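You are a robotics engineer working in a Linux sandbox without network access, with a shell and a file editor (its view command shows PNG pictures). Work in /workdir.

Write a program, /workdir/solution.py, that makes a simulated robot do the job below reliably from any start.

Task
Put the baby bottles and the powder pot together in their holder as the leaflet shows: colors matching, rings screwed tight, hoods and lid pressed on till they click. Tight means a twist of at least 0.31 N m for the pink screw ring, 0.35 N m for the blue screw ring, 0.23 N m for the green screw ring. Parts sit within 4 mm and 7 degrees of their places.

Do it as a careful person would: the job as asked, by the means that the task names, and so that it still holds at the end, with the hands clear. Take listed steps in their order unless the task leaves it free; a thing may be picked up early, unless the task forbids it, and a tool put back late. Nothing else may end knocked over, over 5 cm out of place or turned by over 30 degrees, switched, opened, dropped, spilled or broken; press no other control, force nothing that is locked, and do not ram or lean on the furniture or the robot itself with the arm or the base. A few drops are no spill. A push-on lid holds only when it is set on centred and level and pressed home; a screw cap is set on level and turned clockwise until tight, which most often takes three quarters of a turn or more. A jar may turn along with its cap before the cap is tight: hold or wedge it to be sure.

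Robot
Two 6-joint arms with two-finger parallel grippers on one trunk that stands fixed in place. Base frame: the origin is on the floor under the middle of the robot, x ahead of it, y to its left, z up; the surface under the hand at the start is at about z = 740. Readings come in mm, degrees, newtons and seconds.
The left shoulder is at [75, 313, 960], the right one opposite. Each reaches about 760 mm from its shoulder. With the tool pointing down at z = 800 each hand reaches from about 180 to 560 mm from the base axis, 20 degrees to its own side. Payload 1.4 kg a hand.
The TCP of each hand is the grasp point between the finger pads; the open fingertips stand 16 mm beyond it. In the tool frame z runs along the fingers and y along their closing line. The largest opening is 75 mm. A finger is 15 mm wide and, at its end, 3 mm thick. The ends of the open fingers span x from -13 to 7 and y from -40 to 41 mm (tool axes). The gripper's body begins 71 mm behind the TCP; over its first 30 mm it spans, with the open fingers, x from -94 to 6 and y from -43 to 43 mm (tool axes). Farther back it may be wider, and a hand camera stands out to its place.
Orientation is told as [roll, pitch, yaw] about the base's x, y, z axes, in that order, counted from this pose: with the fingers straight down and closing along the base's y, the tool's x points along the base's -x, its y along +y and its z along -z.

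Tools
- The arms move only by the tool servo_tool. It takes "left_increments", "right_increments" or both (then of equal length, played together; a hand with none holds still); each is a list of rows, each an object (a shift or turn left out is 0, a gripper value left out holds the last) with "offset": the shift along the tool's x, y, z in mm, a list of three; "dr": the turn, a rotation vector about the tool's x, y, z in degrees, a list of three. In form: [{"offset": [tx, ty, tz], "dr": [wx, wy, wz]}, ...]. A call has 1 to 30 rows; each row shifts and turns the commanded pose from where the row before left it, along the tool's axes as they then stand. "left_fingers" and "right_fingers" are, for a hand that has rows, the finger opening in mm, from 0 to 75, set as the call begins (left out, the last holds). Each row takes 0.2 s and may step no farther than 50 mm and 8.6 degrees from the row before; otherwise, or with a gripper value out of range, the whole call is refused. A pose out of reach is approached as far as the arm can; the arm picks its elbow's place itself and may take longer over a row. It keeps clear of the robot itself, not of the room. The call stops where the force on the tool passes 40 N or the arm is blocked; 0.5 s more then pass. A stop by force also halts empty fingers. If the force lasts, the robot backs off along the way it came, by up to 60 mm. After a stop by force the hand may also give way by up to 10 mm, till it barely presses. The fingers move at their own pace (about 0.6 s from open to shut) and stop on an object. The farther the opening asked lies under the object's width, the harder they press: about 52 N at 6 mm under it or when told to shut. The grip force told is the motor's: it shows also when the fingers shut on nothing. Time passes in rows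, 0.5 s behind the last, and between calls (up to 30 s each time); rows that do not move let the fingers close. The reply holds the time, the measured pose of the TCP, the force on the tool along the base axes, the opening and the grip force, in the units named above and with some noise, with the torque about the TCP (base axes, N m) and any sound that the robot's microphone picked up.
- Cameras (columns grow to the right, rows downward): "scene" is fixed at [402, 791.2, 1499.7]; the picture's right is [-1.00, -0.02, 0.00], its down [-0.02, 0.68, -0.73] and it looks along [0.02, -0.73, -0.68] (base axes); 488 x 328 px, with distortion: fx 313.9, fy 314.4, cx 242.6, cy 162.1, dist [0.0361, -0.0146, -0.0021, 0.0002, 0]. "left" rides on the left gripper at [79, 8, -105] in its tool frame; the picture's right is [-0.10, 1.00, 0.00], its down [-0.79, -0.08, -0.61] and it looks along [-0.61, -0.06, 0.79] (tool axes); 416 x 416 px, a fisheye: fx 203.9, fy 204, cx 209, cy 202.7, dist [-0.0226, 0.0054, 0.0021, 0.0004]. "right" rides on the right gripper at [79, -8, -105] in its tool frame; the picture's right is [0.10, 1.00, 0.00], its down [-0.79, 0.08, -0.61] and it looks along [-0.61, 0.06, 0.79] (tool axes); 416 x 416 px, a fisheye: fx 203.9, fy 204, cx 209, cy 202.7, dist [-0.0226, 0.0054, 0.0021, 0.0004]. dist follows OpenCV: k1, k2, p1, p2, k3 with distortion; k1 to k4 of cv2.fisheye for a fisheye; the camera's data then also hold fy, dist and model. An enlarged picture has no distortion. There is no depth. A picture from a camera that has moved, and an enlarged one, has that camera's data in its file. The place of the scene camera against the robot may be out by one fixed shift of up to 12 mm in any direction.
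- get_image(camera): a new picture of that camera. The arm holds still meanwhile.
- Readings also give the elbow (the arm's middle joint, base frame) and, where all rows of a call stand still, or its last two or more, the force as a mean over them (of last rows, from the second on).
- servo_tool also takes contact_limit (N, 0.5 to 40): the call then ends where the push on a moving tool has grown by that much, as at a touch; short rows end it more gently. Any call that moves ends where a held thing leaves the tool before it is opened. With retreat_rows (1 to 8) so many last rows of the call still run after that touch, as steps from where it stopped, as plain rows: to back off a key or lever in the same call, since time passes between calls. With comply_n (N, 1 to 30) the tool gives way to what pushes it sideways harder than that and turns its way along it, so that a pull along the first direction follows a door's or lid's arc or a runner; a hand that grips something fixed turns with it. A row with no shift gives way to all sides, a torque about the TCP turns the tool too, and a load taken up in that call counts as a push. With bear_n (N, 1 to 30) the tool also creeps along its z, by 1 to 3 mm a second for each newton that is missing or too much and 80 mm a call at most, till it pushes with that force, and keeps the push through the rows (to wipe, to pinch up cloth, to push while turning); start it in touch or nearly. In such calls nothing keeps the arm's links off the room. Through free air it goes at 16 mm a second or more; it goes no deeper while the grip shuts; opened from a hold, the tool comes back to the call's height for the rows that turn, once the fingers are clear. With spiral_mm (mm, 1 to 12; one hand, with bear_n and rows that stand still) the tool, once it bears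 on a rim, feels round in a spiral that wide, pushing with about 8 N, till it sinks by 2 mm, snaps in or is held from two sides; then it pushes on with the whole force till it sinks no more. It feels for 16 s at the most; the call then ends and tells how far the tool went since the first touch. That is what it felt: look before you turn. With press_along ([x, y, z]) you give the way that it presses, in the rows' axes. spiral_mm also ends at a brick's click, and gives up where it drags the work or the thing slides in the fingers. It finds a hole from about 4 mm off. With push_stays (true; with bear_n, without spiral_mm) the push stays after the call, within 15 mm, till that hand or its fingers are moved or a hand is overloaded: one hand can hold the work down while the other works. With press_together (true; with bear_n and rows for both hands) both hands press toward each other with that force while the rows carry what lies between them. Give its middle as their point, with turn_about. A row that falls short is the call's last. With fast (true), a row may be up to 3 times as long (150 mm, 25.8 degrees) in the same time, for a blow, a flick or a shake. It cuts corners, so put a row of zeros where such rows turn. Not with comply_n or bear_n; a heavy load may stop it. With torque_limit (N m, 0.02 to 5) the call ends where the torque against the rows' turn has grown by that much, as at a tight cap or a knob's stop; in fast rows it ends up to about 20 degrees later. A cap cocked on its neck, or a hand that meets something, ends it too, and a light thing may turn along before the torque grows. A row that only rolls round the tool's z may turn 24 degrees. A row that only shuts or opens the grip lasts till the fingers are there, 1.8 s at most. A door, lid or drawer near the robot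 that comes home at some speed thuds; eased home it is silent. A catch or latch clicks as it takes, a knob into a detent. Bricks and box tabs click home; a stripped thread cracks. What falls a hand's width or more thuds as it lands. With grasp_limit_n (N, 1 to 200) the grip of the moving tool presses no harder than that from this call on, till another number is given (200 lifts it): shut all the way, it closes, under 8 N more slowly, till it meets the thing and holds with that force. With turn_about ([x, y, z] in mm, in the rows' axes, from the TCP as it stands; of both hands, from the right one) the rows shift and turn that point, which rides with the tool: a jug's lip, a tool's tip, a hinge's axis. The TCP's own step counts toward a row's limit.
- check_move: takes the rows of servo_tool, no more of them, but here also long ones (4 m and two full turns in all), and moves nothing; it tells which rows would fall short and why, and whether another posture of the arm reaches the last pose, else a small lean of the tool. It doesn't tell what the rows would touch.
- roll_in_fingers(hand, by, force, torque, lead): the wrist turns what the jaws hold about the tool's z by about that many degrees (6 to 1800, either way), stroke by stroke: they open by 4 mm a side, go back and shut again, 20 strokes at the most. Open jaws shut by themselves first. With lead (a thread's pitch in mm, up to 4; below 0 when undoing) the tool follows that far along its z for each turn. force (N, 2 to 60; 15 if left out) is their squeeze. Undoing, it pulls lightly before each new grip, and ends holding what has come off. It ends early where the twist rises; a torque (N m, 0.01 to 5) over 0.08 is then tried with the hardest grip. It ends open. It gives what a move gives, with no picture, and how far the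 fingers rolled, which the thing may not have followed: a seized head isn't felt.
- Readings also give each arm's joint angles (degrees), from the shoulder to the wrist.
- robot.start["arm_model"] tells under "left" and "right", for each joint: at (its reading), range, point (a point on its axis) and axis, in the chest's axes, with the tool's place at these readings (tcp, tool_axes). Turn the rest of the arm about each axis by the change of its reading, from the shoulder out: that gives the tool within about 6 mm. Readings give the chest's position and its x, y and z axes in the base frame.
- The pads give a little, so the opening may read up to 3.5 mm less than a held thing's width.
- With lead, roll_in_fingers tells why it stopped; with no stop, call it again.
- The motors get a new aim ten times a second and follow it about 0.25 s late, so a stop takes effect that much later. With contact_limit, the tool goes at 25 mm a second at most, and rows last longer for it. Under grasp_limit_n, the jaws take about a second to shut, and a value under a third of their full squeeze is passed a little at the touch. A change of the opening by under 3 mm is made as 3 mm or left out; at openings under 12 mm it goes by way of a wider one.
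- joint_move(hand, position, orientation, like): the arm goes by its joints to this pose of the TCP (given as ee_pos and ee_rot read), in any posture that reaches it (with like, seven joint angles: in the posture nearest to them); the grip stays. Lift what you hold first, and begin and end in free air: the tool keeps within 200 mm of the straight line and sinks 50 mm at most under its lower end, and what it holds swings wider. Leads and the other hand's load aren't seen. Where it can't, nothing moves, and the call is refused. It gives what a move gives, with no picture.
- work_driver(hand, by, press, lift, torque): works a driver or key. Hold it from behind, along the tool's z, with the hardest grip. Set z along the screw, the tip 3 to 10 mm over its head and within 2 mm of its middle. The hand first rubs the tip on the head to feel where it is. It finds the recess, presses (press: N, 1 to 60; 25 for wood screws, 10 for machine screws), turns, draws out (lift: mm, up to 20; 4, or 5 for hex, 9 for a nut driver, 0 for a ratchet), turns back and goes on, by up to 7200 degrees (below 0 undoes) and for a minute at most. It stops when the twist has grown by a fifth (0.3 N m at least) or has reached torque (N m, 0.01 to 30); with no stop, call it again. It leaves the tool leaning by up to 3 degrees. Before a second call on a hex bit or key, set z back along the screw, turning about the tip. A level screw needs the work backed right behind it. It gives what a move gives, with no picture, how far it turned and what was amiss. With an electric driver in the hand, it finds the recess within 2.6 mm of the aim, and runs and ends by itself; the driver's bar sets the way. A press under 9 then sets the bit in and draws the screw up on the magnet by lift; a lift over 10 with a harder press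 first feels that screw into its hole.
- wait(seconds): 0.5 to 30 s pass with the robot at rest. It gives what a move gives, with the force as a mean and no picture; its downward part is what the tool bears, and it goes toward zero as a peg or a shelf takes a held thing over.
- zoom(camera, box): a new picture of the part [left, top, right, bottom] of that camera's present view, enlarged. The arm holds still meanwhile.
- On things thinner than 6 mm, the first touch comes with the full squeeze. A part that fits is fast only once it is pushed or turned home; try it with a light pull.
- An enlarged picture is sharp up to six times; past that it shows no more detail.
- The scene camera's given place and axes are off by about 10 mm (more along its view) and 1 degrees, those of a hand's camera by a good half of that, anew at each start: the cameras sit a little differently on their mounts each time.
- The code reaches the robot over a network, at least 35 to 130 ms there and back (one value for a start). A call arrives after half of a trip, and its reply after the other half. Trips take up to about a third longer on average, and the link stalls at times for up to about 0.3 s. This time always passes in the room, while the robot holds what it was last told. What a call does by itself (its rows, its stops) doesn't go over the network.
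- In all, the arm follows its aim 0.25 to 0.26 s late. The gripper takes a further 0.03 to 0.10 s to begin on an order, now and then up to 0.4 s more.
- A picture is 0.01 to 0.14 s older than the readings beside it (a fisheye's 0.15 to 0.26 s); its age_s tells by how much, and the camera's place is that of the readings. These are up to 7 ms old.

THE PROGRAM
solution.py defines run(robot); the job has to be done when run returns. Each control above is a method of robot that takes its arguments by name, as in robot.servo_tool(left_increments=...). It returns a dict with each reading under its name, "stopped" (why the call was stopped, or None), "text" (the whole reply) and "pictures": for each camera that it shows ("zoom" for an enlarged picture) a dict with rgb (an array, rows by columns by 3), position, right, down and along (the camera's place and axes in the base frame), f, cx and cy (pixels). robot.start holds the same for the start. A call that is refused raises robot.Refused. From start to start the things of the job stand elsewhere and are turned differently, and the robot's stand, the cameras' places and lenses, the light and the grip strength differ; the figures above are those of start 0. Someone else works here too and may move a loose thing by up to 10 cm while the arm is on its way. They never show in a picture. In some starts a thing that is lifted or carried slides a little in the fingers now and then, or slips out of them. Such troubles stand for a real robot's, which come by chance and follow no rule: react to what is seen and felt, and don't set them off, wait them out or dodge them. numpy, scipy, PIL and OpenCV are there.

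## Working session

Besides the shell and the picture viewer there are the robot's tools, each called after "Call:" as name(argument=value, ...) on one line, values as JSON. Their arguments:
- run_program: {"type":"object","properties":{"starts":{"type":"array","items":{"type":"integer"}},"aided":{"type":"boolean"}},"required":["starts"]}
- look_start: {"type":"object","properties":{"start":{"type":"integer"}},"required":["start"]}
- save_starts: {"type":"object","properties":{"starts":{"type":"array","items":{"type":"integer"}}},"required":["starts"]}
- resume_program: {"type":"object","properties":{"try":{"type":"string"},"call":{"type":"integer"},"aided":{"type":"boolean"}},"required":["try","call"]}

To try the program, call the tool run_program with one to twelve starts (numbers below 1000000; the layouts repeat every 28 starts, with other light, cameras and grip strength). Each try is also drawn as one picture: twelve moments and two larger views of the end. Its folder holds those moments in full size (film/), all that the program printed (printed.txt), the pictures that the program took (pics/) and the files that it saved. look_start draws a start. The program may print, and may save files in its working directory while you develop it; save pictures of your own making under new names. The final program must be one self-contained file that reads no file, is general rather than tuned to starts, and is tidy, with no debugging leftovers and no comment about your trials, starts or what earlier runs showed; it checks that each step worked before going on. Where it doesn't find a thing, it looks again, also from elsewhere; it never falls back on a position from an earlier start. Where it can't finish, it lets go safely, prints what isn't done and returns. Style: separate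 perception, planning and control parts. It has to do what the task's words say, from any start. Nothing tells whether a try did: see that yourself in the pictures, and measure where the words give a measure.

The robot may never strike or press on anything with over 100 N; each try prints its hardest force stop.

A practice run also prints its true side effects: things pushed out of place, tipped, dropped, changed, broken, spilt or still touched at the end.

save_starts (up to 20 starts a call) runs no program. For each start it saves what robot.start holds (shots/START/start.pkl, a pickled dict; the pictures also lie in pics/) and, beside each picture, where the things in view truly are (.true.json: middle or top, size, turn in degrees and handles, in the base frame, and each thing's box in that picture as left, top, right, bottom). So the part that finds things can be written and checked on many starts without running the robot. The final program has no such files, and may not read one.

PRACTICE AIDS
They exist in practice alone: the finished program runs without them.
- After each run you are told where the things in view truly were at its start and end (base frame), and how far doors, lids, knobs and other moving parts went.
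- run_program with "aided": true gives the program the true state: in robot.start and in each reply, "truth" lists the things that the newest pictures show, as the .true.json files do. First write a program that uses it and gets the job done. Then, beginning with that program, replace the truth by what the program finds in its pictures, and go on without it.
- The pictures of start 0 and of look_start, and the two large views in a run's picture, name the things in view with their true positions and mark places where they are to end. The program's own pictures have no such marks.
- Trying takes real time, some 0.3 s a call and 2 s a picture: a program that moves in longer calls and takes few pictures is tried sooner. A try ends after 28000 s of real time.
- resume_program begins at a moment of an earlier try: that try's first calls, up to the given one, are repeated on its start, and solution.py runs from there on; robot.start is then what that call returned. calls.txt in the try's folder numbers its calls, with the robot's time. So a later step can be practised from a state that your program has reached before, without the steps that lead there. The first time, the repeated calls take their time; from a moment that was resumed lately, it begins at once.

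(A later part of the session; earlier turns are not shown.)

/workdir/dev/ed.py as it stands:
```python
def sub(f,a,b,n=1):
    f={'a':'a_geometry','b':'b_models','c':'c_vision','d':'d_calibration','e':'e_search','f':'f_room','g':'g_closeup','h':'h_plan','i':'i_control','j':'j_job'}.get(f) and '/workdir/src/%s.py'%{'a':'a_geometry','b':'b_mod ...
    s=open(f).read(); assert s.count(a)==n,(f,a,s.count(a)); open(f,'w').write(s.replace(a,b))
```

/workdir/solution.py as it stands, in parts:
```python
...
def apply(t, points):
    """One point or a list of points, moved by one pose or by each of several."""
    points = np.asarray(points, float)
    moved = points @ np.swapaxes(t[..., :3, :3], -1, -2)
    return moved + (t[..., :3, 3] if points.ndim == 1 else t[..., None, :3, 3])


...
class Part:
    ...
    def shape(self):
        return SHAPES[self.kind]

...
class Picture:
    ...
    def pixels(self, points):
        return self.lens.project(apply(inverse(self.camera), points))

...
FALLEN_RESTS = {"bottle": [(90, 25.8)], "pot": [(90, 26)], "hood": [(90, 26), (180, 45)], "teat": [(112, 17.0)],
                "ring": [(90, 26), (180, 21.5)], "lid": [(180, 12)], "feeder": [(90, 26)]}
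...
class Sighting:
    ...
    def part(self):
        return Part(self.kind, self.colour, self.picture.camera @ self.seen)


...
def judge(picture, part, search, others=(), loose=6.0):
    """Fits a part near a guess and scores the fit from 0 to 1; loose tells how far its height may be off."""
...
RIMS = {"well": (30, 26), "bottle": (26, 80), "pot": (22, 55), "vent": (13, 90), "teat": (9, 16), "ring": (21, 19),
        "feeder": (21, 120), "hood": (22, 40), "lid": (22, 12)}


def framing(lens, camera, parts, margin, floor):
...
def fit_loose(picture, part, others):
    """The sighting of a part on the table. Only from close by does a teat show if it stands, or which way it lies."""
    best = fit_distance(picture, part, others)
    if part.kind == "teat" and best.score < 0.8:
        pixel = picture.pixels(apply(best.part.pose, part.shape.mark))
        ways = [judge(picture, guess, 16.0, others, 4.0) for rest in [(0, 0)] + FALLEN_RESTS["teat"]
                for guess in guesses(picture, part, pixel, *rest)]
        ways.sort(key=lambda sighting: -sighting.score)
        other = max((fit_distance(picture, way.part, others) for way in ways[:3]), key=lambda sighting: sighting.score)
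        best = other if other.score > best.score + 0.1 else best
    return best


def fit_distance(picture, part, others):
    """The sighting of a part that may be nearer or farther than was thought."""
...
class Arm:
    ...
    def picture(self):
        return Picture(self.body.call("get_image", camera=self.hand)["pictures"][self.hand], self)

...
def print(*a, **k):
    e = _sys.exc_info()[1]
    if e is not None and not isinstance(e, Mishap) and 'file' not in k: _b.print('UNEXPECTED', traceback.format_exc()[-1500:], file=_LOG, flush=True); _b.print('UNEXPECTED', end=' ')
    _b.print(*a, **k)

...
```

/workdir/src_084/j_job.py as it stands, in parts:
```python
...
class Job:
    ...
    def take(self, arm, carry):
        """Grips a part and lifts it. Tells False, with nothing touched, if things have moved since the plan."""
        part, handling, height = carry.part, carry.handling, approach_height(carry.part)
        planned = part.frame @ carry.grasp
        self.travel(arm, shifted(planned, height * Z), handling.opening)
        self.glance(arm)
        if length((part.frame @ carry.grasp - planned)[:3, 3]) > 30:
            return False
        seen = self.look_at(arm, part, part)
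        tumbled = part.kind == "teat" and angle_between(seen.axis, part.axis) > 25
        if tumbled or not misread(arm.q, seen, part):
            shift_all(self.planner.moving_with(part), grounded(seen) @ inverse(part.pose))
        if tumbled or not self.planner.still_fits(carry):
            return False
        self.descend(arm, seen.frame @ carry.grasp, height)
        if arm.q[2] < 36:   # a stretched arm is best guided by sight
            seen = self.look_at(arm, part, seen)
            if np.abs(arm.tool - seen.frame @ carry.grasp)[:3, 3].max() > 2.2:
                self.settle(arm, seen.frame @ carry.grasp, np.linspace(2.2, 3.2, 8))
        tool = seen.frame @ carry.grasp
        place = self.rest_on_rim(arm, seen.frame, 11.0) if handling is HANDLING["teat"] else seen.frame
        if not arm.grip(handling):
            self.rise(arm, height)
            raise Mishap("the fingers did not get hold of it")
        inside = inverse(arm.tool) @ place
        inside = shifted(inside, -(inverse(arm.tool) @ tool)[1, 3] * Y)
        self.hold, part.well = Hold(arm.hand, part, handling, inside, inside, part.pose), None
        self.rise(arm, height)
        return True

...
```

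```bash
cd /workdir; sed -n 1,145p src/h_plan.py; sed -n 1,30p src/e_search.py
```

```text
# =============================================================================
# Planning
# =============================================================================

SPINS = np.arange(0.0, 360.0, 10.0)
BLOCKER_COST = 8.0
HOP_COST = 3.0
MOST_GRACE = 7.0
ROLLING = ("bottle", "feeder", "pot", "hood")
TEAT_ON_EDGE = (38, 10.9)
TWIST = 50.0
RING_PUSH = 18.0   # a ring binds unless it is pushed onto its bottle
STAND_OFF = 140.0
OTHER = {"left": "right", "right": "left"}


@dataclass
class Handling:
    """How a kind of part is gripped and set in its place."""
    height: float   # of the grip on the part's axis
    depth: float    # of the grip beyond the TCP
    floor: float    # the height on the part that the fingertips stay over
    width: float
    opening: float
    force: float
    early: float    # how far over its last height it is let go
    gate: float     # how far over that it has to be centred
    lift: float     # how far over that it is clear of its stack
    leeway: float   # how far over that it may seem to be when it is in its place
    ease: float     # the lean of the tool that begins to make setting it in place harder
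    leans: tuple = ((-60, 70),)
    skew: float = 0.0   # of the fingers' closing line against the square to the part's axis
    least: float = 0.0   # the opening that the fingers shut to at most
    give: float = 4.0   # by how much the opening may differ from the width
    care: float = 1.0   # how much an awkward posture counts when it is set in its place
    push: float = 0.0   # how hard it may have to be pressed to go home
    bias: float = 0.0   # how much nearer to the camera its seat lies than it looks
    tilt: float = 180.0   # of the part, up to which it may be taken in this way

    def __post_init__(self):
        self.lean = np.concatenate([np.arange(low, high + 1, 2.5) for low, high in self.leans])
        lean = self.lean[:, None] + 0 * SPINS
        tip = (FINGERTIP - self.depth) * np.cos(np.radians(lean)) + 8.0 * np.abs(np.sin(np.radians(lean)))
        height = np.maximum(self.height, self.floor + tip)
        rotations = about(2, SPINS) @ about(0, self.skew) @ tool_rotation(0.0, lean)
        self.grasps = pose(height[..., None] * Z, rotations) @ pose(-self.depth * Z)


HANDLING = {
    "bottle": Handling(72.0, 8.0, 0.0, 51.3, 68, 40, 0.0, 30, 55, 12.0, 28),
    "pot": Handling(40.0, 8.0, 30.0, 51.5, 68, 40, 0.0, 30, 55, 12.0, 28),
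    "vent": Handling(87.5, 8.0, 0.0, 33.5, 48, 22, 8.0, 9, 100, 5.0, 40, ((-110, 135),)),
    "teat": Handling(9.0, 10.5, 9.0, 22.4, 44, 8, 7.0, 10, 33, 5.5, 9, least=22.0, give=2.4, care=2.5, tilt=60.0),
    "ring": Handling(7.0, 10.5, 2.5, 51.3, 66, 45, 6.4, 16, 62, 7.5, 15),
    "feeder": Handling(107.5, 8.0, 96.0, 51.3, 66, 59, 0.0, 30, 55, 12.0, 22),
    "hood": Handling(24.0, 6.0, 10.0, 50.3, 66, 40, 0.0, 13, 56, 7.5, 14, give=8.0, care=1.6, push=25.0),
    "lid": Handling(7.0, 10.5, 2.5, 51.3, 66, 59, 0.0, 13, 40, 6.0, 14, care=1.6, push=25.0, bias=1.3),
    "well": Handling(12.0, 8.0, 5.0, 63.7, 74, 59, 0.0, 0, 45, 0.0, 45),
}
# The grip with which a teat that lies on its side is stood up.
RIGHTING = Handling(13.0, 10.0, 5.0, 26.0, 48, 8, 0.0, 0, 0, 0.0, 45, ((-70, -60), (72.5, 90)), least=21.0, give=10.0)
# Grips that only serve to bring a part out of a tight or a far place: a vent's tube, its head with the very
# fingertips, a ring's collar, a teat's tip, and the side of what has fallen over.
SPARE_GRIPS = {
    **{kind: [replace(HANDLING[kind], leans=((-135, -62.5), (72.5, 135)))] for kind in ROLLING},
    "vent": [Handling(48.0, 11.5, 0.0, 7.4, 24, 22, 0.0, 0, 0, 0.0, 45, ((-135, -65), (82.5, 135))),
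             *(replace(HANDLING["vent"], depth=10.5, opening=45, skew=skew) for skew in (-12.0, 12.0))],
    "ring": [Handling(18.0, 11.5, 16.0, 43.0, 58, 25, 0.0, 0, 0, 0.0, 45, ((-60, 57.5),))],
    "teat": [Handling(29.0, 11.0, 0.0, 10.0, 32, 8, 0.0, 0, 0, 0.0, 45, give=6.0),
             replace(RIGHTING, leans=(*RIGHTING.leans, (105, 125)))],
}
# The second hand's grip on a feeder's body while the ring is tightened.
STEADYING = Handling(42.0, 1.0, 0.0, 51.3, 75, 59, 0.0, 0, 0, 0.0, 0, ((-90, -90),))


class Mishap(Exception):
    """A step did not go as planned."""


@dataclass
class Carry:
    """One hand takes a part and sets it down. grasp is the tool in the part's frame, end the tool's last pose."""
    hand: str
    part: Part
    handling: Handling
    lean: float
    grasp: np.ndarray
    goal: Part
    end: np.ndarray
    cost: float


@dataclass
class Hold:
    """A part in a hand. inside is its pose in tool axes now, taken the same at first, origin its former pose."""
    hand: str
    part: Part
    handling: Handling
    inside: np.ndarray
    taken: np.ndarray
    origin: np.ndarray

    @property
    def foot(self):
        return self.inside[:3, 3]

    @property
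    def swung(self):
        """Whether the tool now has to lean far, and much more than at first, to hold the part upright."""
        now, first = (angle_between(place[:3, 2], -Z) for place in (self.inside, self.taken))
        return now > max(first + 8, 26)

    @property
    def skin(self):
        """The load's surface in tool axes; a well stands for the whole holder."""
        offsets = WELL_OFFSETS - WELL_OFFSETS[WELL_ORDER.index(self.part.colour)] if self.part.kind == "well" else [0]
        return np.vstack([apply(self.inside, self.part.shape.skin + offset * X) for offset in offsets])


def approach_height(part):
    """How far over its grasp the open fingers are clear of a part."""
    handling = HANDLING[part.kind]
    if part.axis[2] < 0.9:
        return max(45.0, part.shape.radius + 36)
    return max(handling.lift, 45.0, part.shape.height - handling.height + 22)


def ways_to_lie(part):
    """The azimuths and rests in which a part that lies may be put down again, as it can't always be stood up.

    A teat rights itself from its rim's edge, and is best stood up when it points away from the robot.
    """
    if part.kind == "vent" or part.kind in ROLLING and abs(part.axis[2]) < 0.9:
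        return [(azimuth, (FALLEN_RESTS | USUAL_RESTS)[part.kind][0]) for azimuth in SPINS[::2]]
    if part.kind == "teat" and part.axis[2] < 0.95:
        return [(azimuth, TEAT_ON_EDGE) for azimuth in SPINS[::3]] + [(0, FALLEN_RESTS["teat"][0])]
    return []


def strain(points):
    """A quick guess, for each hand, of how awkward it is to work at points on the table."""
    radius = np.array([length(flat(points - arm_base(hand))) for hand in SIDE])
    return (np.maximum(radius - 440, 0) / 90) ** 2 + (np.maximum(290 - radius, 0) / 60) ** 2


# =============================================================================
# Perception: finding the parts
# =============================================================================

# The ways in which a part rests: the tilt of its axis and the height of its origin over the table.
USUAL_RESTS = {"well": [(0, PLATE)], "vent": [(81, 3.3), (0, 10)]}
FALLEN_RESTS = {"bottle": [(90, 25.8)], "pot": [(90, 26)], "hood": [(90, 26), (180, 45)], "teat": [(112, 17.0)],
                "ring": [(90, 26), (180, 21.5)], "lid": [(180, 12)], "feeder": [(90, 26)]}


@dataclass
class Sighting:
    """A part as one picture shows it, in the camera's frame."""
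    picture: Picture
    kind: str
    colour: str
    seen: np.ndarray
    score: float

    @property
    def part(self):
        return Part(self.kind, self.colour, self.picture.camera @ self.seen)


def resting_pose(spot, azimuth, tilt, height):
    return pose(flat(spot) + (TABLE + height) * Z, about(2, azimuth) @ about(1, tilt))
```

```bash
cd /workdir/dev; cat > /tmp/e1.py <<'EOF'
from ed import sub
sub('g', '''    """The sighting of a part on the table. Only from close by does a teat show if it stands, or which way it lies."""
    best = fit_distance(picture, part, others)
    if part.kind == "teat" and best.score < 0.8:
        pixel = picture.pixels(apply(best.part.pose, part.shape.mark))
        ways = [judge(picture, guess, 16.0, others, 4.0) for rest in [(0, 0)] + FALLEN_RESTS["teat"]
''', '''    """The sighting of a part on the table. Only from close by do squat ones show if they stand, or how they lie."""
    best = fit_distance(picture, part, others)
    if part.kind in SQUAT and best.score < 0.8:
        pixel = picture.pixels(apply(best.part.pose, part.shape.mark))
        ways = [judge(picture, guess, 16.0, others, 4.0) for rest in ((0, 0), FALLEN_RESTS[part.kind][0])
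''')
sub('g', '''        "feeder": (21, 120), "hood": (22, 40), "lid": (22, 12)}
''', '''        "feeder": (21, 120), "hood": (22, 40), "lid": (22, 12)}
SQUAT = ("teat", "hood")
''')
sub('j', '''tumbled = part.kind == "teat" and angle''', '''tumbled = part.kind in SQUAT and angle''')
EOF
PYTHONPATH=. python3 /tmp/e1.py; cd ..; grep -n "SQUAT" src/*.py; grep -n "def look_at" -A32 src/j_job.py | head -120; dev/build.sh; awk 'length>120' solution.py | wc -l; grep -n "open(\|pickle\|truth\|imwrite\|\.save(" solution.py | head -20
```

```text
src/g_closeup.py:10:SQUAT = ("teat", "hood")
src/g_closeup.py:63:    if part.kind in SQUAT and best.score < 0.8:
src/j_job.py:272:        tumbled = part.kind in SQUAT and angle_between(seen.axis, part.axis) > 25
142:    def look_at(self, arm, part, guess):
143-        """The part as it is seen from close by."""
144-        sighting = fit_loose(arm.close_up([guess], 16), guess, self.planner.others(part))
145-        if sighting.score < 0.35:
146-            self.unsure = True
147-            raise Mishap("it is not where it was seen before")
148-        return sighting.part
149-
150:    def look_at_held(self, arm):
151-        hold = self.hold
152-        self.carried()
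153-        found, score = fit_held(arm.close_up([hold.part], 12), hold.part, self.planner.others(hold.part))
154-        if score > 0.3:
155-            hold.inside = inverse(arm.tool) @ found.pose
156-
157:    def look_at_stack(self, arm, stack):
158-        """Where a stack's foot would be under its top, as that is seen from close by; None if it is not seen."""
159-        self.carried()
160-        bare = stack[-1].kind in BARE
161-        shown = stack if bare else stack[1:]
162-        picture, others = arm.close_up(shown, 12), self.planner.others(*shown)
163-        fit = fit_parts(picture, shown, 10.0, (10, 10, 2.0), 0.0 if bare else (1.5, 1.5, 0), others)
164-        top = shown[-1].at(fit.motion @ shown[-1].pose)
165-        there = fit.quality > 0.25 and (bare or overlap(picture, top, others) > 0.3)
166-        return stack[0].foot + top.centre - shown[-1].centre if there else None
167-
168:    def look_at_seat(self, arm, well, seat):
169-        """The seat's place as it is seen from just over it, in one picture with the held part."""
170-        hold, stack = self.hold, self.planner.stack(well)
171-        self.carried()
172-        offset = seat - hold.part.seated(well).foot - hold.handling.early * Z
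173-        stack = stack if stack[-1].kind in BARE else stack[1:]
174-        shown = [part.at(shifted(part.pose, offset)) for part in stack]
175-        picture = arm.close_up([hold.part, *shown], 8, seat[2] - 55)
176-        others = self.planner.others(*stack, hold.part)
177-        found, score = fit_held(picture, hold.part, others + shown)
178-        if score > 0.5:
179-            hold.inside = inverse(arm.tool) @ found.pose
180-        faint = 0.14 * (stack[-1].kind == "pot")   # its edges hardly show
181-        for search, spread, least in ((7.0, 4, 0.45), (20.0, 12, 0.52)):
182-            fit = fit_parts(picture, shown, search, (spread, spread, 2.0), 0.0, others + self.carried())
183-            shift = apply(fit.motion, seat) - seat
184-            if fit.quality > least - faint and length(flat(shift)) < search and abs(shift[2]) < 5:
185-                return seat + shift
186-        return seat
187-
188-    def doubt(self, stack):
189-        self.unsure, self.doubted = True, stack[1:]
190-        return Mishap(f"the {stack[-1].name} is not where it was seen before")
191-
192-    # ----- Moving -----
193-
194-    def park(self, arm):
195-        if length((arm.tool - parking_pose(arm.hand))[:3, 3]) > 25:
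196-            self.follow(arm, parking_pose(arm.hand), arm.opening)
197-
198-    def travel(self, arm, tool, opening=None):
199-        """Takes the tool through the air to a pose, with the other arm out of the way."""
200-        for other in self.arms.values():
2953 solution.py
0
2156:    def open(self, width):
2177:            self.open(handling.opening)
2519:        arm.open(opening)
2557:        arm.open(SHAPES["teat"].soft + 1)
2737:        arm.open(handling.opening)
2817:            helper.open(WIDEST)
2925:                arm.open(min(arm.opening + 14, WIDEST))
```

```bash
cd /workdir; cp -r src src_086; cp solution.py bak/solution_086.py; python3 -m pyflakes solution.py 2>&1 | head; python3 -c "import solution; print('ok')"; df -h /workdir | tail -1; free -m | head -2
```

```text
python3.13: No module named pyflakes
ok
/dev/vda        252G   12G   70G  15% /
               total        used        free      shared  buff/cache   available
Mem:            3984         382        2356          13        1501        3601
```

Call:
run_program(starts=[332,333,334,335,336,337,338,339])

```text
start 332: the program ran to its end; ended at 1637 s after 920 calls; force stops 0; side effects: none; picture: runs/086_start332/film.png
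truly, at the start (base frame, mm): bottle holder middle [534.0, 120.0, 757.0], turned -90.0 degrees; pink baby bottle middle [779.0, 335.0, 796.0], turned -55.0 degrees; vent tube middle [653.0, -117.0, 752.0], turned 0.0 degrees; rubber teat middle [681.0, 39.0, 758.0], turned -45.0 degrees; blue baby bottle middle [656.0, 176.0, 796.0], turned 80.0 degrees; vent tube middle [321.0, 3.0, 752.0], turned 1.0 degrees; rubber teat middle [427.0, -194.0, 758.0], turned -89.0 degrees; green baby bottle middle [391.0, 217.0, 796.0], turned 128.0 degrees; vent tube middle [371.0, -297.0, 752.0], turned 60.0 degrees; rubber teat middle [435.0, 22.0, 758.0], turned -179.0 degrees; milk powder pot middle [577.0, 542.0, 770.0], turned 78.0 degrees; pink screw ring middle [389.0, 112.0, 751.0], turned -74.0 degrees; pink bottle hood middle [501.0, 371.0, 762.0], turned -69.0 degrees; blue screw ring middle [510.0, -272.0, 751.0], turned 171.0 degrees; blue bottle hood middle [628.0, 320.0, 762.0], turned -152.0 degrees; green screw ring middle [410.0, -85.0, 751.0], turned -174.0 degrees
truly, at the end (base frame, mm): bottle holder middle [347.0, 20.0, 757.0], turned -90.0 degrees; pink baby bottle middle [347.0, 141.0, 804.0], turned 14.0 degrees; blue baby bottle middle [347.0, 60.0, 804.0], turned 150.0 degrees; green baby bottle middle [347.0, -21.0, 804.0], turned 135.0 degrees; rubber teat middle [347.0, 61.0, 883.0], turned -116.0 degrees; milk powder pot middle [347.0, -99.0, 778.0], turned 78.0 degrees; pink screw ring middle [347.0, 141.0, 860.0], turned 94.0 degrees; pink bottle hood middle [347.0, 141.0, 885.0], turned -68.0 degrees; blue screw ring middle [347.0, 60.0, 860.0], turned -3.0 degrees; blue bottle hood middle [347.0, 60.0, 885.0], turned -151.0 degrees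; green screw ring middle [347.0, -21.0, 860.0], turned -56.0 degrees; green bottle hood middle [347.0, -21.0, 885.0], turned 82.0 degrees; pot lid middle [347.0, -99.0, 807.0], turned 8.0 degrees; thumb nut middle [409.0, 750.0, 748.0], turned -180.0 degrees; cocoa spray middle [569.0, 700.0, 835.0], turned -90.0 degrees
pink ring: it is not where it was seen before
All parts are in their places, tight and clicked.

start 333: the program ran to its end; ended at 1510 s after 863 calls; force stops 0; side effects: none; picture: runs/086_start333/film.png
truly, at the start (base frame, mm): bottle holder middle [601.0, -162.0, 757.0], turned 79.0 degrees; pink baby bottle middle [477.0, 239.0, 796.0], turned 0.0 degrees; vent tube middle [473.0, -136.0, 752.0], turned -97.0 degrees; rubber teat middle [402.0, -352.0, 758.0], turned -93.0 degrees; blue baby bottle middle [460.0, -48.0, 796.0], turned 16.0 degrees; vent tube middle [647.0, -383.0, 752.0], turned 176.0 degrees; rubber teat middle [348.0, -155.0, 758.0], turned -12.0 degrees; green baby bottle middle [370.0, 344.0, 796.0], turned 171.0 degrees; vent tube middle [437.0, -328.0, 752.0], turned 90.0 degrees; rubber teat middle [489.0, -269.0, 758.0], turned -154.0 degrees; milk powder pot middle [515.0, 82.0, 770.0], turned 49.0 degrees; pink screw ring middle [411.0, -424.0, 751.0], turned -71.0 degrees; pink bottle hood middle [472.0, 328.0, 762.0], turned -139.0 degrees; blue screw ring middle [453.0, -512.0, 751.0], turned 143.0 degrees; blue bottle hood middle [372.0, 218.0, 762.0], turned -130.0 degrees; green screw ring middle [491.0, -420.0, 751.0], turned -169.0 degrees
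truly, at the end (base frame, mm): bottle holder middle [347.0, 21.0, 757.0], turned 90.0 degrees; pink baby bottle middle [347.0, -98.0, 804.0], turned 74.0 degrees; vent tube middle [473.0, -136.0, 752.0], turned -97.0 degrees; blue baby bottle middle [347.0, -18.0, 804.0], turned 94.0 degrees; rubber teat middle [344.0, -207.0, 758.0], turned -13.0 degrees; green baby bottle middle [348.0, 61.0, 804.0], turned 14.0 degrees; milk powder pot middle [348.0, 140.0, 778.0], turned 49.0 degrees; pink screw ring middle [347.0, -98.0, 860.0], turned 118.0 degrees; pink bottle hood middle [347.0, -98.0, 885.0], turned 84.0 degrees; blue screw ring middle [347.0, -18.0, 860.0], turned -30.0 degrees; blue bottle hood middle [347.0, -18.0, 885.0], turned -165.0 degrees; green screw ring middle [491.0, -420.0, 751.0], turned -169.0 degrees; green bottle hood middle [451.0, 144.0, 762.0], turned -130.0 degrees; pot lid middle [348.0, 140.0, 807.0], turned 26.0 degrees; thumb nut middle [409.0, 500.0, 748.0], turned 180.0 degrees; thumb nut middle [409.0, 570.0, 748.0], turned 180.0 degrees
green bottle: the left arm was stopped
green bottle: it does not sit right
Not done: green bottle (not found), green hood, green ring, teal vent, amber teat

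start 334: the program ran to its end; ended at 1841 s after 987 calls; force stops 0; side effects: none; picture: runs/086_start334/film.png
truly, at the start (base frame, mm): bottle holder middle [545.0, -78.0, 757.0], turned 7.0 degrees; pink baby bottle middle [655.0, 376.0, 796.0], turned -15.0 degrees; vent tube middle [621.0, -214.0, 756.0], turned 178.0 degrees; rubber teat middle [341.0, -65.0, 758.0], turned 24.0 degrees; blue baby bottle middle [480.0, 154.0, 796.0], turned -48.0 degrees; vent tube middle [499.0, -197.0, 752.0], turned -146.0 degrees; rubber teat middle [600.0, -428.0, 758.0], turned -121.0 degrees; green baby bottle middle [416.0, 402.0, 796.0], turned 17.0 degrees; vent tube middle [662.0, -337.0, 752.0], turned 150.0 degrees; rubber teat middle [365.0, -193.0, 758.0], turned 139.0 degrees; milk powder pot middle [658.0, 213.0, 770.0], turned 176.0 degrees; pink screw ring middle [331.0, 16.0, 751.0], turned 20.0 degrees; pink bottle hood middle [482.0, 276.0, 762.0], turned -71.0 degrees; blue screw ring middle [478.0, -358.0, 751.0], turned -30.0 degrees; blue bottle hood middle [460.0, 487.0, 762.0], turned -106.0 degrees; green screw ring middle [571.0, 112.0, 751.0], turned -89.0 degrees
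truly, at the end (base frame, mm): bottle holder middle [349.0, 60.0, 757.0], turned 90.0 degrees; pink baby bottle middle [349.0, -61.0, 804.0], turned -26.0 degrees; blue baby bottle middle [350.0, 20.0, 804.0], turned 114.0 degrees; green baby bottle middle [350.0, 101.0, 804.0], turned 93.0 degrees; rubber teat middle [349.0, 21.0, 883.0], turned -58.0 degrees; milk powder pot middle [350.0, 179.0, 778.0], turned 176.0 degrees; pink screw ring middle [349.0, -61.0, 860.0], turned 99.0 degrees; pink bottle hood middle [349.0, -61.0, 885.0], turned -5.0 degrees; blue screw ring middle [350.0, 20.0, 860.0], turned -109.0 degrees; blue bottle hood middle [350.0, 20.0, 885.0], turned -116.0 degrees; green screw ring middle [350.0, 101.0, 860.0], turned 98.0 degrees; green bottle hood middle [350.0, 101.0, 885.0], turned 48.0 degrees; pot lid middle [350.0, 179.0, 807.0], turned -49.0 degrees; thumb nut middle [409.0, 650.0, 748.0], turned -180.0 degrees; cocoa spray button middle [569.0, 600.0, 952.0], slid to -0.0 (shut 0.0, open 4.0); cocoa spray collar middle [569.0, 600.0, 937.0], turned to 0.0 degrees (shut 0.0, open 35.0)
truly, parts that move: cocoa spray button slides from 0 (shut) to 4 (open) mm: -0 at the start, -0 to -0 on the way, -0 at the end; cocoa spray collar turns from 0 (shut) to 35 (open) degrees: 0 at the start, 0 to 0 on the way, 0 at the end
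amber teat: it slipped out of the fingers
All parts are in their places, tight and clicked.

start 335: the program ran to its end; ended at 1677 s after 942 calls; force stops 0; side effects: none; picture: runs/086_start335/film.png
truly, at the start (base frame, mm): bottle holder middle [535.0, -148.0, 757.0], turned -91.0 degrees; pink baby bottle middle [661.0, -96.0, 796.0], turned 139.0 degrees; vent tube middle [386.0, -173.0, 752.0], turned 92.0 degrees; rubber teat middle [657.0, -314.0, 758.0], turned 37.0 degrees; blue baby bottle middle [678.0, -200.0, 796.0], turned 130.0 degrees; vent tube middle [418.0, -382.0, 752.0], turned -70.0 degrees; rubber teat middle [706.0, -459.0, 758.0], turned 91.0 degrees; green baby bottle middle [354.0, -51.0, 796.0], turned 104.0 degrees; vent tube middle [629.0, -560.0, 752.0], turned -66.0 degrees; rubber teat middle [410.0, -543.0, 758.0], turned -89.0 degrees; milk powder pot middle [388.0, 201.0, 770.0], turned -57.0 degrees; pink screw ring middle [442.0, -37.0, 751.0], turned -102.0 degrees; pink bottle hood middle [375.0, 109.0, 762.0], turned 41.0 degrees; blue screw ring middle [460.0, -429.0, 751.0], turned 57.0 degrees; blue bottle hood middle [596.0, 290.0, 762.0], turned -84.0 degrees; green screw ring middle [313.0, -275.0, 751.0], turned 2.0 degrees
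truly, at the end (base frame, mm): bottle holder middle [343.0, 18.0, 757.0], turned -90.0 degrees; pink baby bottle middle [345.0, 138.0, 804.0], turned -164.0 degrees; blue baby bottle middle [344.0, 59.0, 804.0], turned -145.0 degrees; rubber teat middle [344.0, 61.0, 883.0], turned 158.0 degrees; green baby bottle middle [344.0, -22.0, 804.0], turned -152.0 degrees; milk powder pot middle [344.0, -101.0, 778.0], turned -46.0 degrees; pink screw ring middle [345.0, 138.0, 860.0], turned 82.0 degrees; pink bottle hood middle [345.0, 138.0, 885.0], turned 42.0 degrees; blue screw ring middle [344.0, 59.0, 860.0], turned -82.0 degrees; blue bottle hood middle [344.0, 59.0, 885.0], turned -65.0 degrees; green screw ring middle [344.0, -22.0, 860.0], turned -136.0 degrees; green bottle hood middle [344.0, -22.0, 885.0], turned -50.0 degrees; pot lid middle [344.0, -101.0, 807.0], turned -28.0 degrees; thumb nut middle [409.0, 500.0, 748.0], turned -180.0 degrees; thumb nut middle [409.0, 570.0, 748.0], turned -180.0 degrees; cocoa spray button middle [569.0, 450.0, 952.0], slid to -0.0 (shut 0.0, open 4.0)
truly, parts that move: cocoa spray button slides from 0 (shut) to 4 (open) mm: -0 at the start, -0 to -0 on the way, -0 at the end
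yellow lid: it does not go into its place
All parts are in their places, tight and clicked.

start 336: the program ran to its end; ended at 1640 s after 937 calls; force stops 0; side effects: none; picture: runs/086_start336/film.png
truly, at the start (base frame, mm): bottle holder middle [600.0, 23.0, 757.0], turned -66.0 degrees; pink baby bottle middle [633.0, 255.0, 796.0], turned 160.0 degrees; vent tube middle [409.0, -47.0, 752.0], turned 4.0 degrees; rubber teat middle [674.0, -373.0, 758.0], turned 14.0 degrees; blue baby bottle middle [395.0, 67.0, 796.0], turned 125.0 degrees; vent tube middle [371.0, -323.0, 752.0], turned 7.0 degrees; rubber teat middle [345.0, -61.0, 758.0], turned -119.0 degrees; green baby bottle middle [533.0, 301.0, 796.0], turned -98.0 degrees; vent tube middle [421.0, -395.0, 752.0], turned -19.0 degrees; rubber teat middle [720.0, -191.0, 758.0], turned -131.0 degrees; milk powder pot middle [536.0, 406.0, 770.0], turned -33.0 degrees; pink screw ring middle [448.0, -148.0, 751.0], turned -165.0 degrees; pink bottle hood middle [390.0, 429.0, 762.0], turned 141.0 degrees; blue screw ring middle [342.0, -149.0, 751.0], turned -34.0 degrees; blue bottle hood middle [446.0, 303.0, 762.0], turned -9.0 degrees; green screw ring middle [448.0, -256.0, 751.0], turned 102.0 degrees
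truly, at the end (base frame, mm): bottle holder middle [355.0, 57.0, 757.0], turned -90.0 degrees; pink baby bottle middle [355.0, 176.0, 804.0], turned -128.0 degrees; rubber teat middle [355.0, 18.0, 883.0], turned 104.0 degrees; blue baby bottle middle [355.0, 96.0, 804.0], turned -170.0 degrees; green baby bottle middle [356.0, 17.0, 804.0], turned 21.0 degrees; milk powder pot middle [355.0, -64.0, 778.0], turned -45.0 degrees; pink screw ring middle [355.0, 176.0, 860.0], turned 42.0 degrees; pink bottle hood middle [355.0, 176.0, 885.0], turned 141.0 degrees; blue screw ring middle [355.0, 96.0, 860.0], turned 143.0 degrees; blue bottle hood middle [355.0, 96.0, 885.0], turned -8.0 degrees; green screw ring middle [356.0, 17.0, 860.0], turned -24.0 degrees; green bottle hood middle [356.0, 17.0, 885.0], turned -102.0 degrees; pot lid middle [355.0, -64.0, 807.0], turned 84.0 degrees; cocoa spray button middle [569.0, 600.0, 952.0], slid to -0.0 (shut 0.0, open 4.0); cocoa spray collar middle [569.0, 600.0, 937.0], turned to 0.0 degrees (shut 0.0, open 35.0); cocoa spray middle [569.0, 600.0, 835.0], turned -90.0 degrees
truly, parts that move: cocoa spray button slides from 0 (shut) to 4 (open) mm: -0 at the start, -0 to -0 on the way, -0 at the end; cocoa spray collar turns from 0 (shut) to 35 (open) degrees: 0 at the start, 0 to 0 on the way, 0 at the end
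All parts are in their places, tight and clicked.

start 337: the program ran to its end; ended at 1687 s after 936 calls; force stops 0; side effects: none; picture: runs/086_start337/film.png
truly, at the start (base frame, mm): bottle holder middle [484.0, -30.0, 757.0], turned -90.0 degrees; pink baby bottle middle [416.0, 215.0, 796.0], turned 59.0 degrees; vent tube middle [631.0, -349.0, 756.0], turned 136.0 degrees; rubber teat middle [376.0, -78.0, 758.0], turned 10.0 degrees; blue baby bottle middle [558.0, 289.0, 796.0], turned -125.0 degrees; vent tube middle [385.0, -349.0, 752.0], turned 47.0 degrees; rubber teat middle [453.0, -448.0, 758.0], turned 89.0 degrees; green baby bottle middle [601.0, -70.0, 796.0], turned -53.0 degrees; vent tube middle [604.0, -208.0, 752.0], turned 24.0 degrees; rubber teat middle [652.0, -275.0, 758.0], turned -88.0 degrees; milk powder pot middle [438.0, 354.0, 770.0], turned 147.0 degrees; pink screw ring middle [317.0, -151.0, 751.0], turned 71.0 degrees; pink bottle hood middle [507.0, 457.0, 762.0], turned 156.0 degrees; blue screw ring middle [615.0, -159.0, 751.0], turned -176.0 degrees; blue bottle hood middle [291.0, 431.0, 762.0], turned -160.0 degrees; green screw ring middle [283.0, -301.0, 751.0], turned -179.0 degrees
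truly, at the end (base frame, mm): bottle holder middle [300.0, -40.0, 757.0], turned -90.0 degrees; pink baby bottle middle [301.0, 81.0, 804.0], turned 145.0 degrees; blue baby bottle middle [299.0, 1.0, 804.0], turned 19.0 degrees; rubber teat middle [300.0, -80.0, 883.0], turned 115.0 degrees; green baby bottle middle [301.0, -79.0, 804.0], turned -23.0 degrees; milk powder pot middle [300.0, -161.0, 778.0], turned 171.0 degrees; pink screw ring middle [301.0, 81.0, 860.0], turned -93.0 degrees; pink bottle hood middle [301.0, 81.0, 885.0], turned 127.0 degrees; blue screw ring middle [299.0, 1.0, 860.0], turned 86.0 degrees; blue bottle hood middle [299.0, 1.0, 885.0], turned -160.0 degrees; green screw ring middle [301.0, -79.0, 860.0], turned -39.0 degrees; green bottle hood middle [301.0, -79.0, 885.0], turned -136.0 degrees; pot lid middle [300.0, -161.0, 807.0], turned -70.0 degrees; cocoa spray button middle [519.0, 550.0, 952.0], slid to -0.0 (shut 0.0, open 4.0); cocoa spray collar middle [519.0, 550.0, 937.0], turned to 0.0 degrees (shut 0.0, open 35.0); thumb nut middle [359.0, 600.0, 748.0], turned -180.0 degrees
truly, parts that move: cocoa spray button slides from 0 (shut) to 4 (open) mm: -0 at the start, -0 to -0 on the way, -0 at the end; cocoa spray collar turns from 0 (shut) to 35 (open) degrees: 0 at the start, 0 to 0 on the way, 0 at the end
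teal vent: the blue bottle is not where it was seen before
All parts are in their places, tight and clicked.

start 338: the program ran to its end; ended at 1579 s after 886 calls; force stops 0; side effects: none; picture: runs/086_start338/film.png
truly, at the start (base frame, mm): bottle holder middle [460.0, 12.0, 757.0], turned -89.0 degrees; pink baby bottle middle [360.0, 172.0, 796.0], turned 95.0 degrees; vent tube middle [591.0, -400.0, 752.0], turned 7.0 degrees; rubber teat middle [557.0, -181.0, 758.0], turned -104.0 degrees; blue baby bottle middle [352.0, -50.0, 796.0], turned 70.0 degrees; vent tube middle [459.0, -330.0, 752.0], turned -79.0 degrees; rubber teat middle [334.0, -320.0, 758.0], turned -177.0 degrees; green baby bottle middle [553.0, 429.0, 796.0], turned -143.0 degrees; vent tube middle [385.0, -177.0, 752.0], turned 57.0 degrees; rubber teat middle [294.0, -132.0, 758.0], turned -20.0 degrees; milk powder pot middle [477.0, 237.0, 770.0], turned -9.0 degrees; pink screw ring middle [581.0, -41.0, 751.0], turned -2.0 degrees; pink bottle hood middle [331.0, 439.0, 762.0], turned -29.0 degrees; blue screw ring middle [328.0, -237.0, 751.0], turned -63.0 degrees; blue bottle hood middle [322.0, 247.0, 762.0], turned 16.0 degrees; green screw ring middle [453.0, -429.0, 751.0], turned -172.0 degrees
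truly, at the end (base frame, mm): bottle holder middle [386.0, -21.0, 757.0], turned -49.0 degrees; pink baby bottle middle [308.0, 69.0, 804.0], turned 160.0 degrees; rubber teat middle [359.0, 10.0, 883.0], turned -92.0 degrees; blue baby bottle middle [359.0, 9.0, 804.0], turned 58.0 degrees; green baby bottle middle [413.0, -50.0, 804.0], turned -142.0 degrees; milk powder pot middle [466.0, -110.0, 778.0], turned -44.0 degrees; pink screw ring middle [308.0, 69.0, 860.0], turned -175.0 degrees; pink bottle hood middle [308.0, 69.0, 885.0], turned -31.0 degrees; blue screw ring middle [359.0, 9.0, 860.0], turned 37.0 degrees; blue bottle hood middle [359.0, 9.0, 885.0], turned -4.0 degrees; green screw ring middle [413.0, -50.0, 860.0], turned -38.0 degrees; green bottle hood middle [413.0, -50.0, 885.0], turned 46.0 degrees; pot lid middle [466.0, -110.0, 807.0], turned -173.0 degrees; thumb nut middle [359.0, 600.0, 748.0], turned 180.0 degrees; cocoa spray middle [519.0, 550.0, 835.0], turned -90.0 degrees; thumb nut middle [359.0, 670.0, 748.0], turned 180.0 degrees
All parts are in their places, tight and clicked.

start 339: the program ran to its end; ended at 1621 s after 889 calls; force stops 0; side effects: none; picture: runs/086_start339/film.png
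truly, at the start (base frame, mm): bottle holder middle [468.0, -47.0, 757.0], turned -90.0 degrees; pink baby bottle middle [393.0, 165.0, 796.0], turned 122.0 degrees; vent tube middle [567.0, -250.0, 752.0], turned -117.0 degrees; rubber teat middle [605.0, -86.0, 758.0], turned 21.0 degrees; blue baby bottle middle [399.0, 268.0, 796.0], turned -141.0 degrees; vent tube middle [616.0, 12.0, 752.0], turned -76.0 degrees; rubber teat middle [341.0, -29.0, 758.0], turned 72.0 degrees; green baby bottle middle [590.0, 386.0, 796.0], turned 150.0 degrees; vent tube middle [310.0, -400.0, 752.0], turned 135.0 degrees; rubber teat middle [299.0, -114.0, 758.0], turned 170.0 degrees; milk powder pot middle [557.0, 170.0, 770.0], turned 99.0 degrees; pink screw ring middle [324.0, -258.0, 751.0], turned -10.0 degrees; pink bottle hood middle [370.0, 418.0, 762.0], turned -103.0 degrees; blue screw ring middle [740.0, -335.0, 751.0], turned 82.0 degrees; blue bottle hood middle [339.0, 56.0, 762.0], turned 17.0 degrees; green screw ring middle [442.0, -309.0, 751.0], turned -43.0 degrees
truly, at the end (base frame, mm): bottle holder middle [298.0, 0.0, 757.0], turned -90.0 degrees; pink baby bottle middle [299.0, 120.0, 804.0], turned -161.0 degrees; blue baby bottle middle [300.0, 41.0, 804.0], turned 13.0 degrees; rubber teat middle [299.0, 121.0, 883.0], turned 159.0 degrees; green baby bottle middle [300.0, -41.0, 804.0], turned -91.0 degrees; milk powder pot middle [298.0, -120.0, 778.0], turned 93.0 degrees; pink screw ring middle [299.0, 120.0, 860.0], turned -159.0 degrees; pink bottle hood middle [299.0, 120.0, 885.0], turned -103.0 degrees; blue screw ring middle [300.0, 41.0, 860.0], turned -7.0 degrees; blue bottle hood middle [300.0, 41.0, 885.0], turned 10.0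 degrees; green screw ring middle [300.0, -41.0, 860.0], turned -174.0 degrees; green bottle hood middle [300.0, -41.0, 885.0], turned 102.0 degrees; pot lid middle [298.0, -120.0, 807.0], turned 143.0 degrees; cocoa spray button middle [519.0, 550.0, 952.0], slid to -0.0 (shut 0.0, open 4.0); cocoa spray collar middle [519.0, 550.0, 937.0], turned to 0.0 degrees (shut 0.0, open 35.0); thumb nut middle [359.0, 600.0, 748.0], turned -180.0 degrees
truly, parts that move: cocoa spray button slides from 0 (shut) to 4 (open) mm: -0 at the start, -0 to -0 on the way, -0 at the end; cocoa spray collar turns from 0 (shut) to 35 (open) degrees: 0 at the start, 0 to 0 on the way, 0 at the end
All parts are in their places, tight and clicked.
```

```bash
cd /workdir; cat runs/086_start333/printed.txt; ls runs/086_start333/pics | wc -l; grep -n -i "stop" runs/086_start333/calls.txt | head -20; head -5 runs/086_start333/calls.txt | cut -c1-300; cat dev/pm.py
```

```text
green bottle: the left arm was stopped
green bottle: it does not sit right
Not done: green bottle (not found), green hood, green ring, teal vent, amber teat
586
1 0.8 s joint_move
2 1.5 s joint_move
3 3.3 s servo_tool
4 4.5 s servo_tool
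5 4.5 s zoom
import sys,glob,cv2,numpy as np
run=sys.argv[1]; size=int(sys.argv[2]); cols=int(sys.argv[3]); ims=[]
for n in sys.argv[4:]:
    f=glob.glob(f'/workdir/runs/{run}/pics/{int(n):03d}_*.png')[0]; im=cv2.resize(cv2.imread(f),(size,size),interpolation=cv2.INTER_AREA); cv2.putText(im,f.split('/')[-1][:-4],(4,14),0,0.5,(0,255,255)); ims.append(im)
while len(ims)%cols: ims.append(0*ims[0])
cv2.imwrite('/workdir/view/a.png',np.vstack([np.hstack(ims[i:i+cols]) for i in range(0,len(ims),cols)]))
```

```bash
cd /workdir; sed -n 1,141p src/j_job.py
```

```text
# =============================================================================
# The job
# =============================================================================

# Where a hand looks from in a survey: its bearing and reach from the arm's base, its height, lean and roll.
SURVEY = ((0, 260, 1000, 8, 0), (20, 250, 1000, 8, 70), (35, 300, 1015, 14, 0), (22, 470, 1025, 24, -70),
          (15, 470, 1025, 24, 80), (0, 430, 1025, 24, 0), (-15, 470, 1025, 24, -80), (-22, 470, 1025, 24, 70),
          (-35, 300, 1015, 14, 0), (-20, 250, 1000, 8, -70))
FINGER_REGION = [95, 115, 325, 345]
TIGHT = {"pink": 0.31, "blue": 0.35, "green": 0.23}
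THREAD = 860.0   # how far a ring is turned to be sure that it is down
SQUEEZE = 19.0   # how far it is then turned against the steadied bottle, with the teat's rim giving way
PUSH_ON = ("hood", "lid")
BARE = ("well", "bottle", "pot")   # tops that are best located together with their well
ATTEMPTS = 7
MOST_STEPS = 110
SETBACKS = (Mishap, ArithmeticError, LookupError, ValueError)   # a fit or a plan may also break down on its data


def survey_joints(hand, bearing, reach, height, lean, roll):
    position = flat(arm_base(hand)) + reach * direction(bearing) + height * Z
    return inverse_kinematics(hand, pose(position, tool_rotation(bearing, lean) @ about(2, roll)))


def parking_pose(hand):
    return pose([230.0, 470.0 * SIDE[hand], 1000.0], tool_rotation(35.0 * SIDE[hand], 0.0))


def attempt(action, *arguments):
    try:
        action(*arguments)
    except SETBACKS as setback:
        print(f"{action.__name__.replace('_', ' ')}: {setback}")


class Job:
    """Takes the leaflet's steps one by one, and looks at or feels the outcome of each.

    fast holds the feeders that are tight and the hoods and lid that have clicked. unsure is set when things
    may lie elsewhere than is known; doubted are parts that may no longer be on their stacks.
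    """

    def __init__(self, robot):
        self.body = Body(robot)
        self.arms = self.body.arms
        self.parts, self.doubted, self.fast = [], [], set()
        self.planner = self.hold = None
        self.failures, self.hops = Counter(), Counter()
        self.surveys, self.unsure, self.holder_set = 0, False, False

    @property
    def missing(self):
        return lacking(self.parts, self.planner.stacks if self.planner else STACKS)

    # ----- Looking -----

    def fit_cameras(self):
        """Finds how the cameras sit on the hands, from pictures of the fingers."""
        self.body.move({hand: [survey_joints(hand, *SURVEY[0])] for hand in SIDE})
        shots = {hand: [] for hand in SIDE}
        for opening in (WIDEST, 24.0):
            self.body.play(dict.fromkeys(SIDE, 3 * [pose()]), left_fingers=opening, right_fingers=opening)
            for hand, arm in self.arms.items():
                shots[hand].append((arm.enlarged(FINGER_REGION), arm.opening))
        for hand, arm in self.arms.items():
            arm.model.mount = fit_mount(arm.model.mount, shots[hand])

    def survey(self):
        """Wide pictures of the whole table, from other places each time."""
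        pictures, swing, way = [], 5.0 * (self.surveys % 3 - 3 * (self.surveys % 3 == 2)), (-1) ** self.surveys
        self.surveys += 1
        for bearing, reach, height, lean, roll in SURVEY:
            routes = {hand: [survey_joints(hand, bearing + swing, reach, height, lean, way * roll)] for hand in SIDE}
            if self.body.move(routes, left_fingers=4, right_fingers=4) not in (None, FELL_SHORT):
                raise Mishap("an arm was stopped while looking round")
            pictures += [arm.picture() for arm in self.arms.values()]
        return pictures

    def take_stock(self):
        pictures = [Picture(self.body.reply["pictures"][hand], arm) for hand, arm in self.arms.items()]
        self.fit_cameras()
        for picture in pictures:
            picture.locate()
        while self.missing and self.surveys < 2 or not self.parts and self.surveys < 4:
            pictures += self.survey()
            found = take_stock(pictures)
            self.parts[:] = found if any(part.kind == "well" for part in found) else []
        if not self.parts:
            raise Mishap("the holder was not found")
        for part in self.parts:
            part.pose = grounded(part)
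        models = {hand: arm.model for hand, arm in self.arms.items()}
        self.planner = Planner(models, Room(pictures, self.parts), self.parts)

    def find_holder(self, pictures):
        """Seeks the holder anew if it is empty and the pictures don't show it in its place."""
        wells, loose = self.planner.wells, [part for part in self.parts if part.loose]
        if not any(part.well for part in self.parts) and len(cross_check(pictures, wells, loose)) < 8:
            found = holder_through(seek(pictures, [(well.kind, well.colour) for well in wells], loose, False))
            for well, seen in zip(wells, found):
                well.pose, self.holder_set = seen.pose, False

    def look_round(self):
        """Looks over the whole table again for parts that have moved or fallen."""
        for arm in self.arms.values():
            self.park(arm)
        pictures = self.survey()
        for picture in pictures:
            review(picture, self.parts, [])
        self.find_holder(pictures)
        unseen = [part for part in self.parts if (part.loose or part in self.doubted)
                  and len(cross_check(pictures, [part], self.planner.others(part))) < 2]
        self.parts[:] = [part for part in self.parts if not (part.loose and part in unseen)]
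        known = [part for part in self.parts if part not in unseen]
        for part in seek(pictures, lacking(known, self.planner.stacks), known, True):
            if any(length(flat(p.centre - part.centre)) < 20 for p in unseen if not p.loose):
                continue
            if (part.kind, part.colour) not in self.missing:
                self.parts.remove([p for p in unseen if p.name == part.name and p in self.parts][0])
            self.parts.append(part.at(grounded(part)))
        self.unsure, self.doubted = False, []

    def glance(self, arm):
        """Follows what has moved within the hand's view; tells how far the holder has."""
        carried = self.carried()
        before = np.array([well.foot for well in self.planner.wells])
        review(arm.picture(), self.parts, carried)
        moved = length(np.array([well.foot for well in self.planner.wells]) - before).max()
        self.holder_set &= moved < 30
        return moved

    def carried(self):
        """The parts in the hand, with their poses brought up to date."""
        if self.hold is None:
            return []
        load = self.planner.moving_with(self.hold.part)
        shift_all(load, self.arms[self.hold.hand].tool @ self.hold.inside @ inverse(self.hold.part.pose))
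        return load
```

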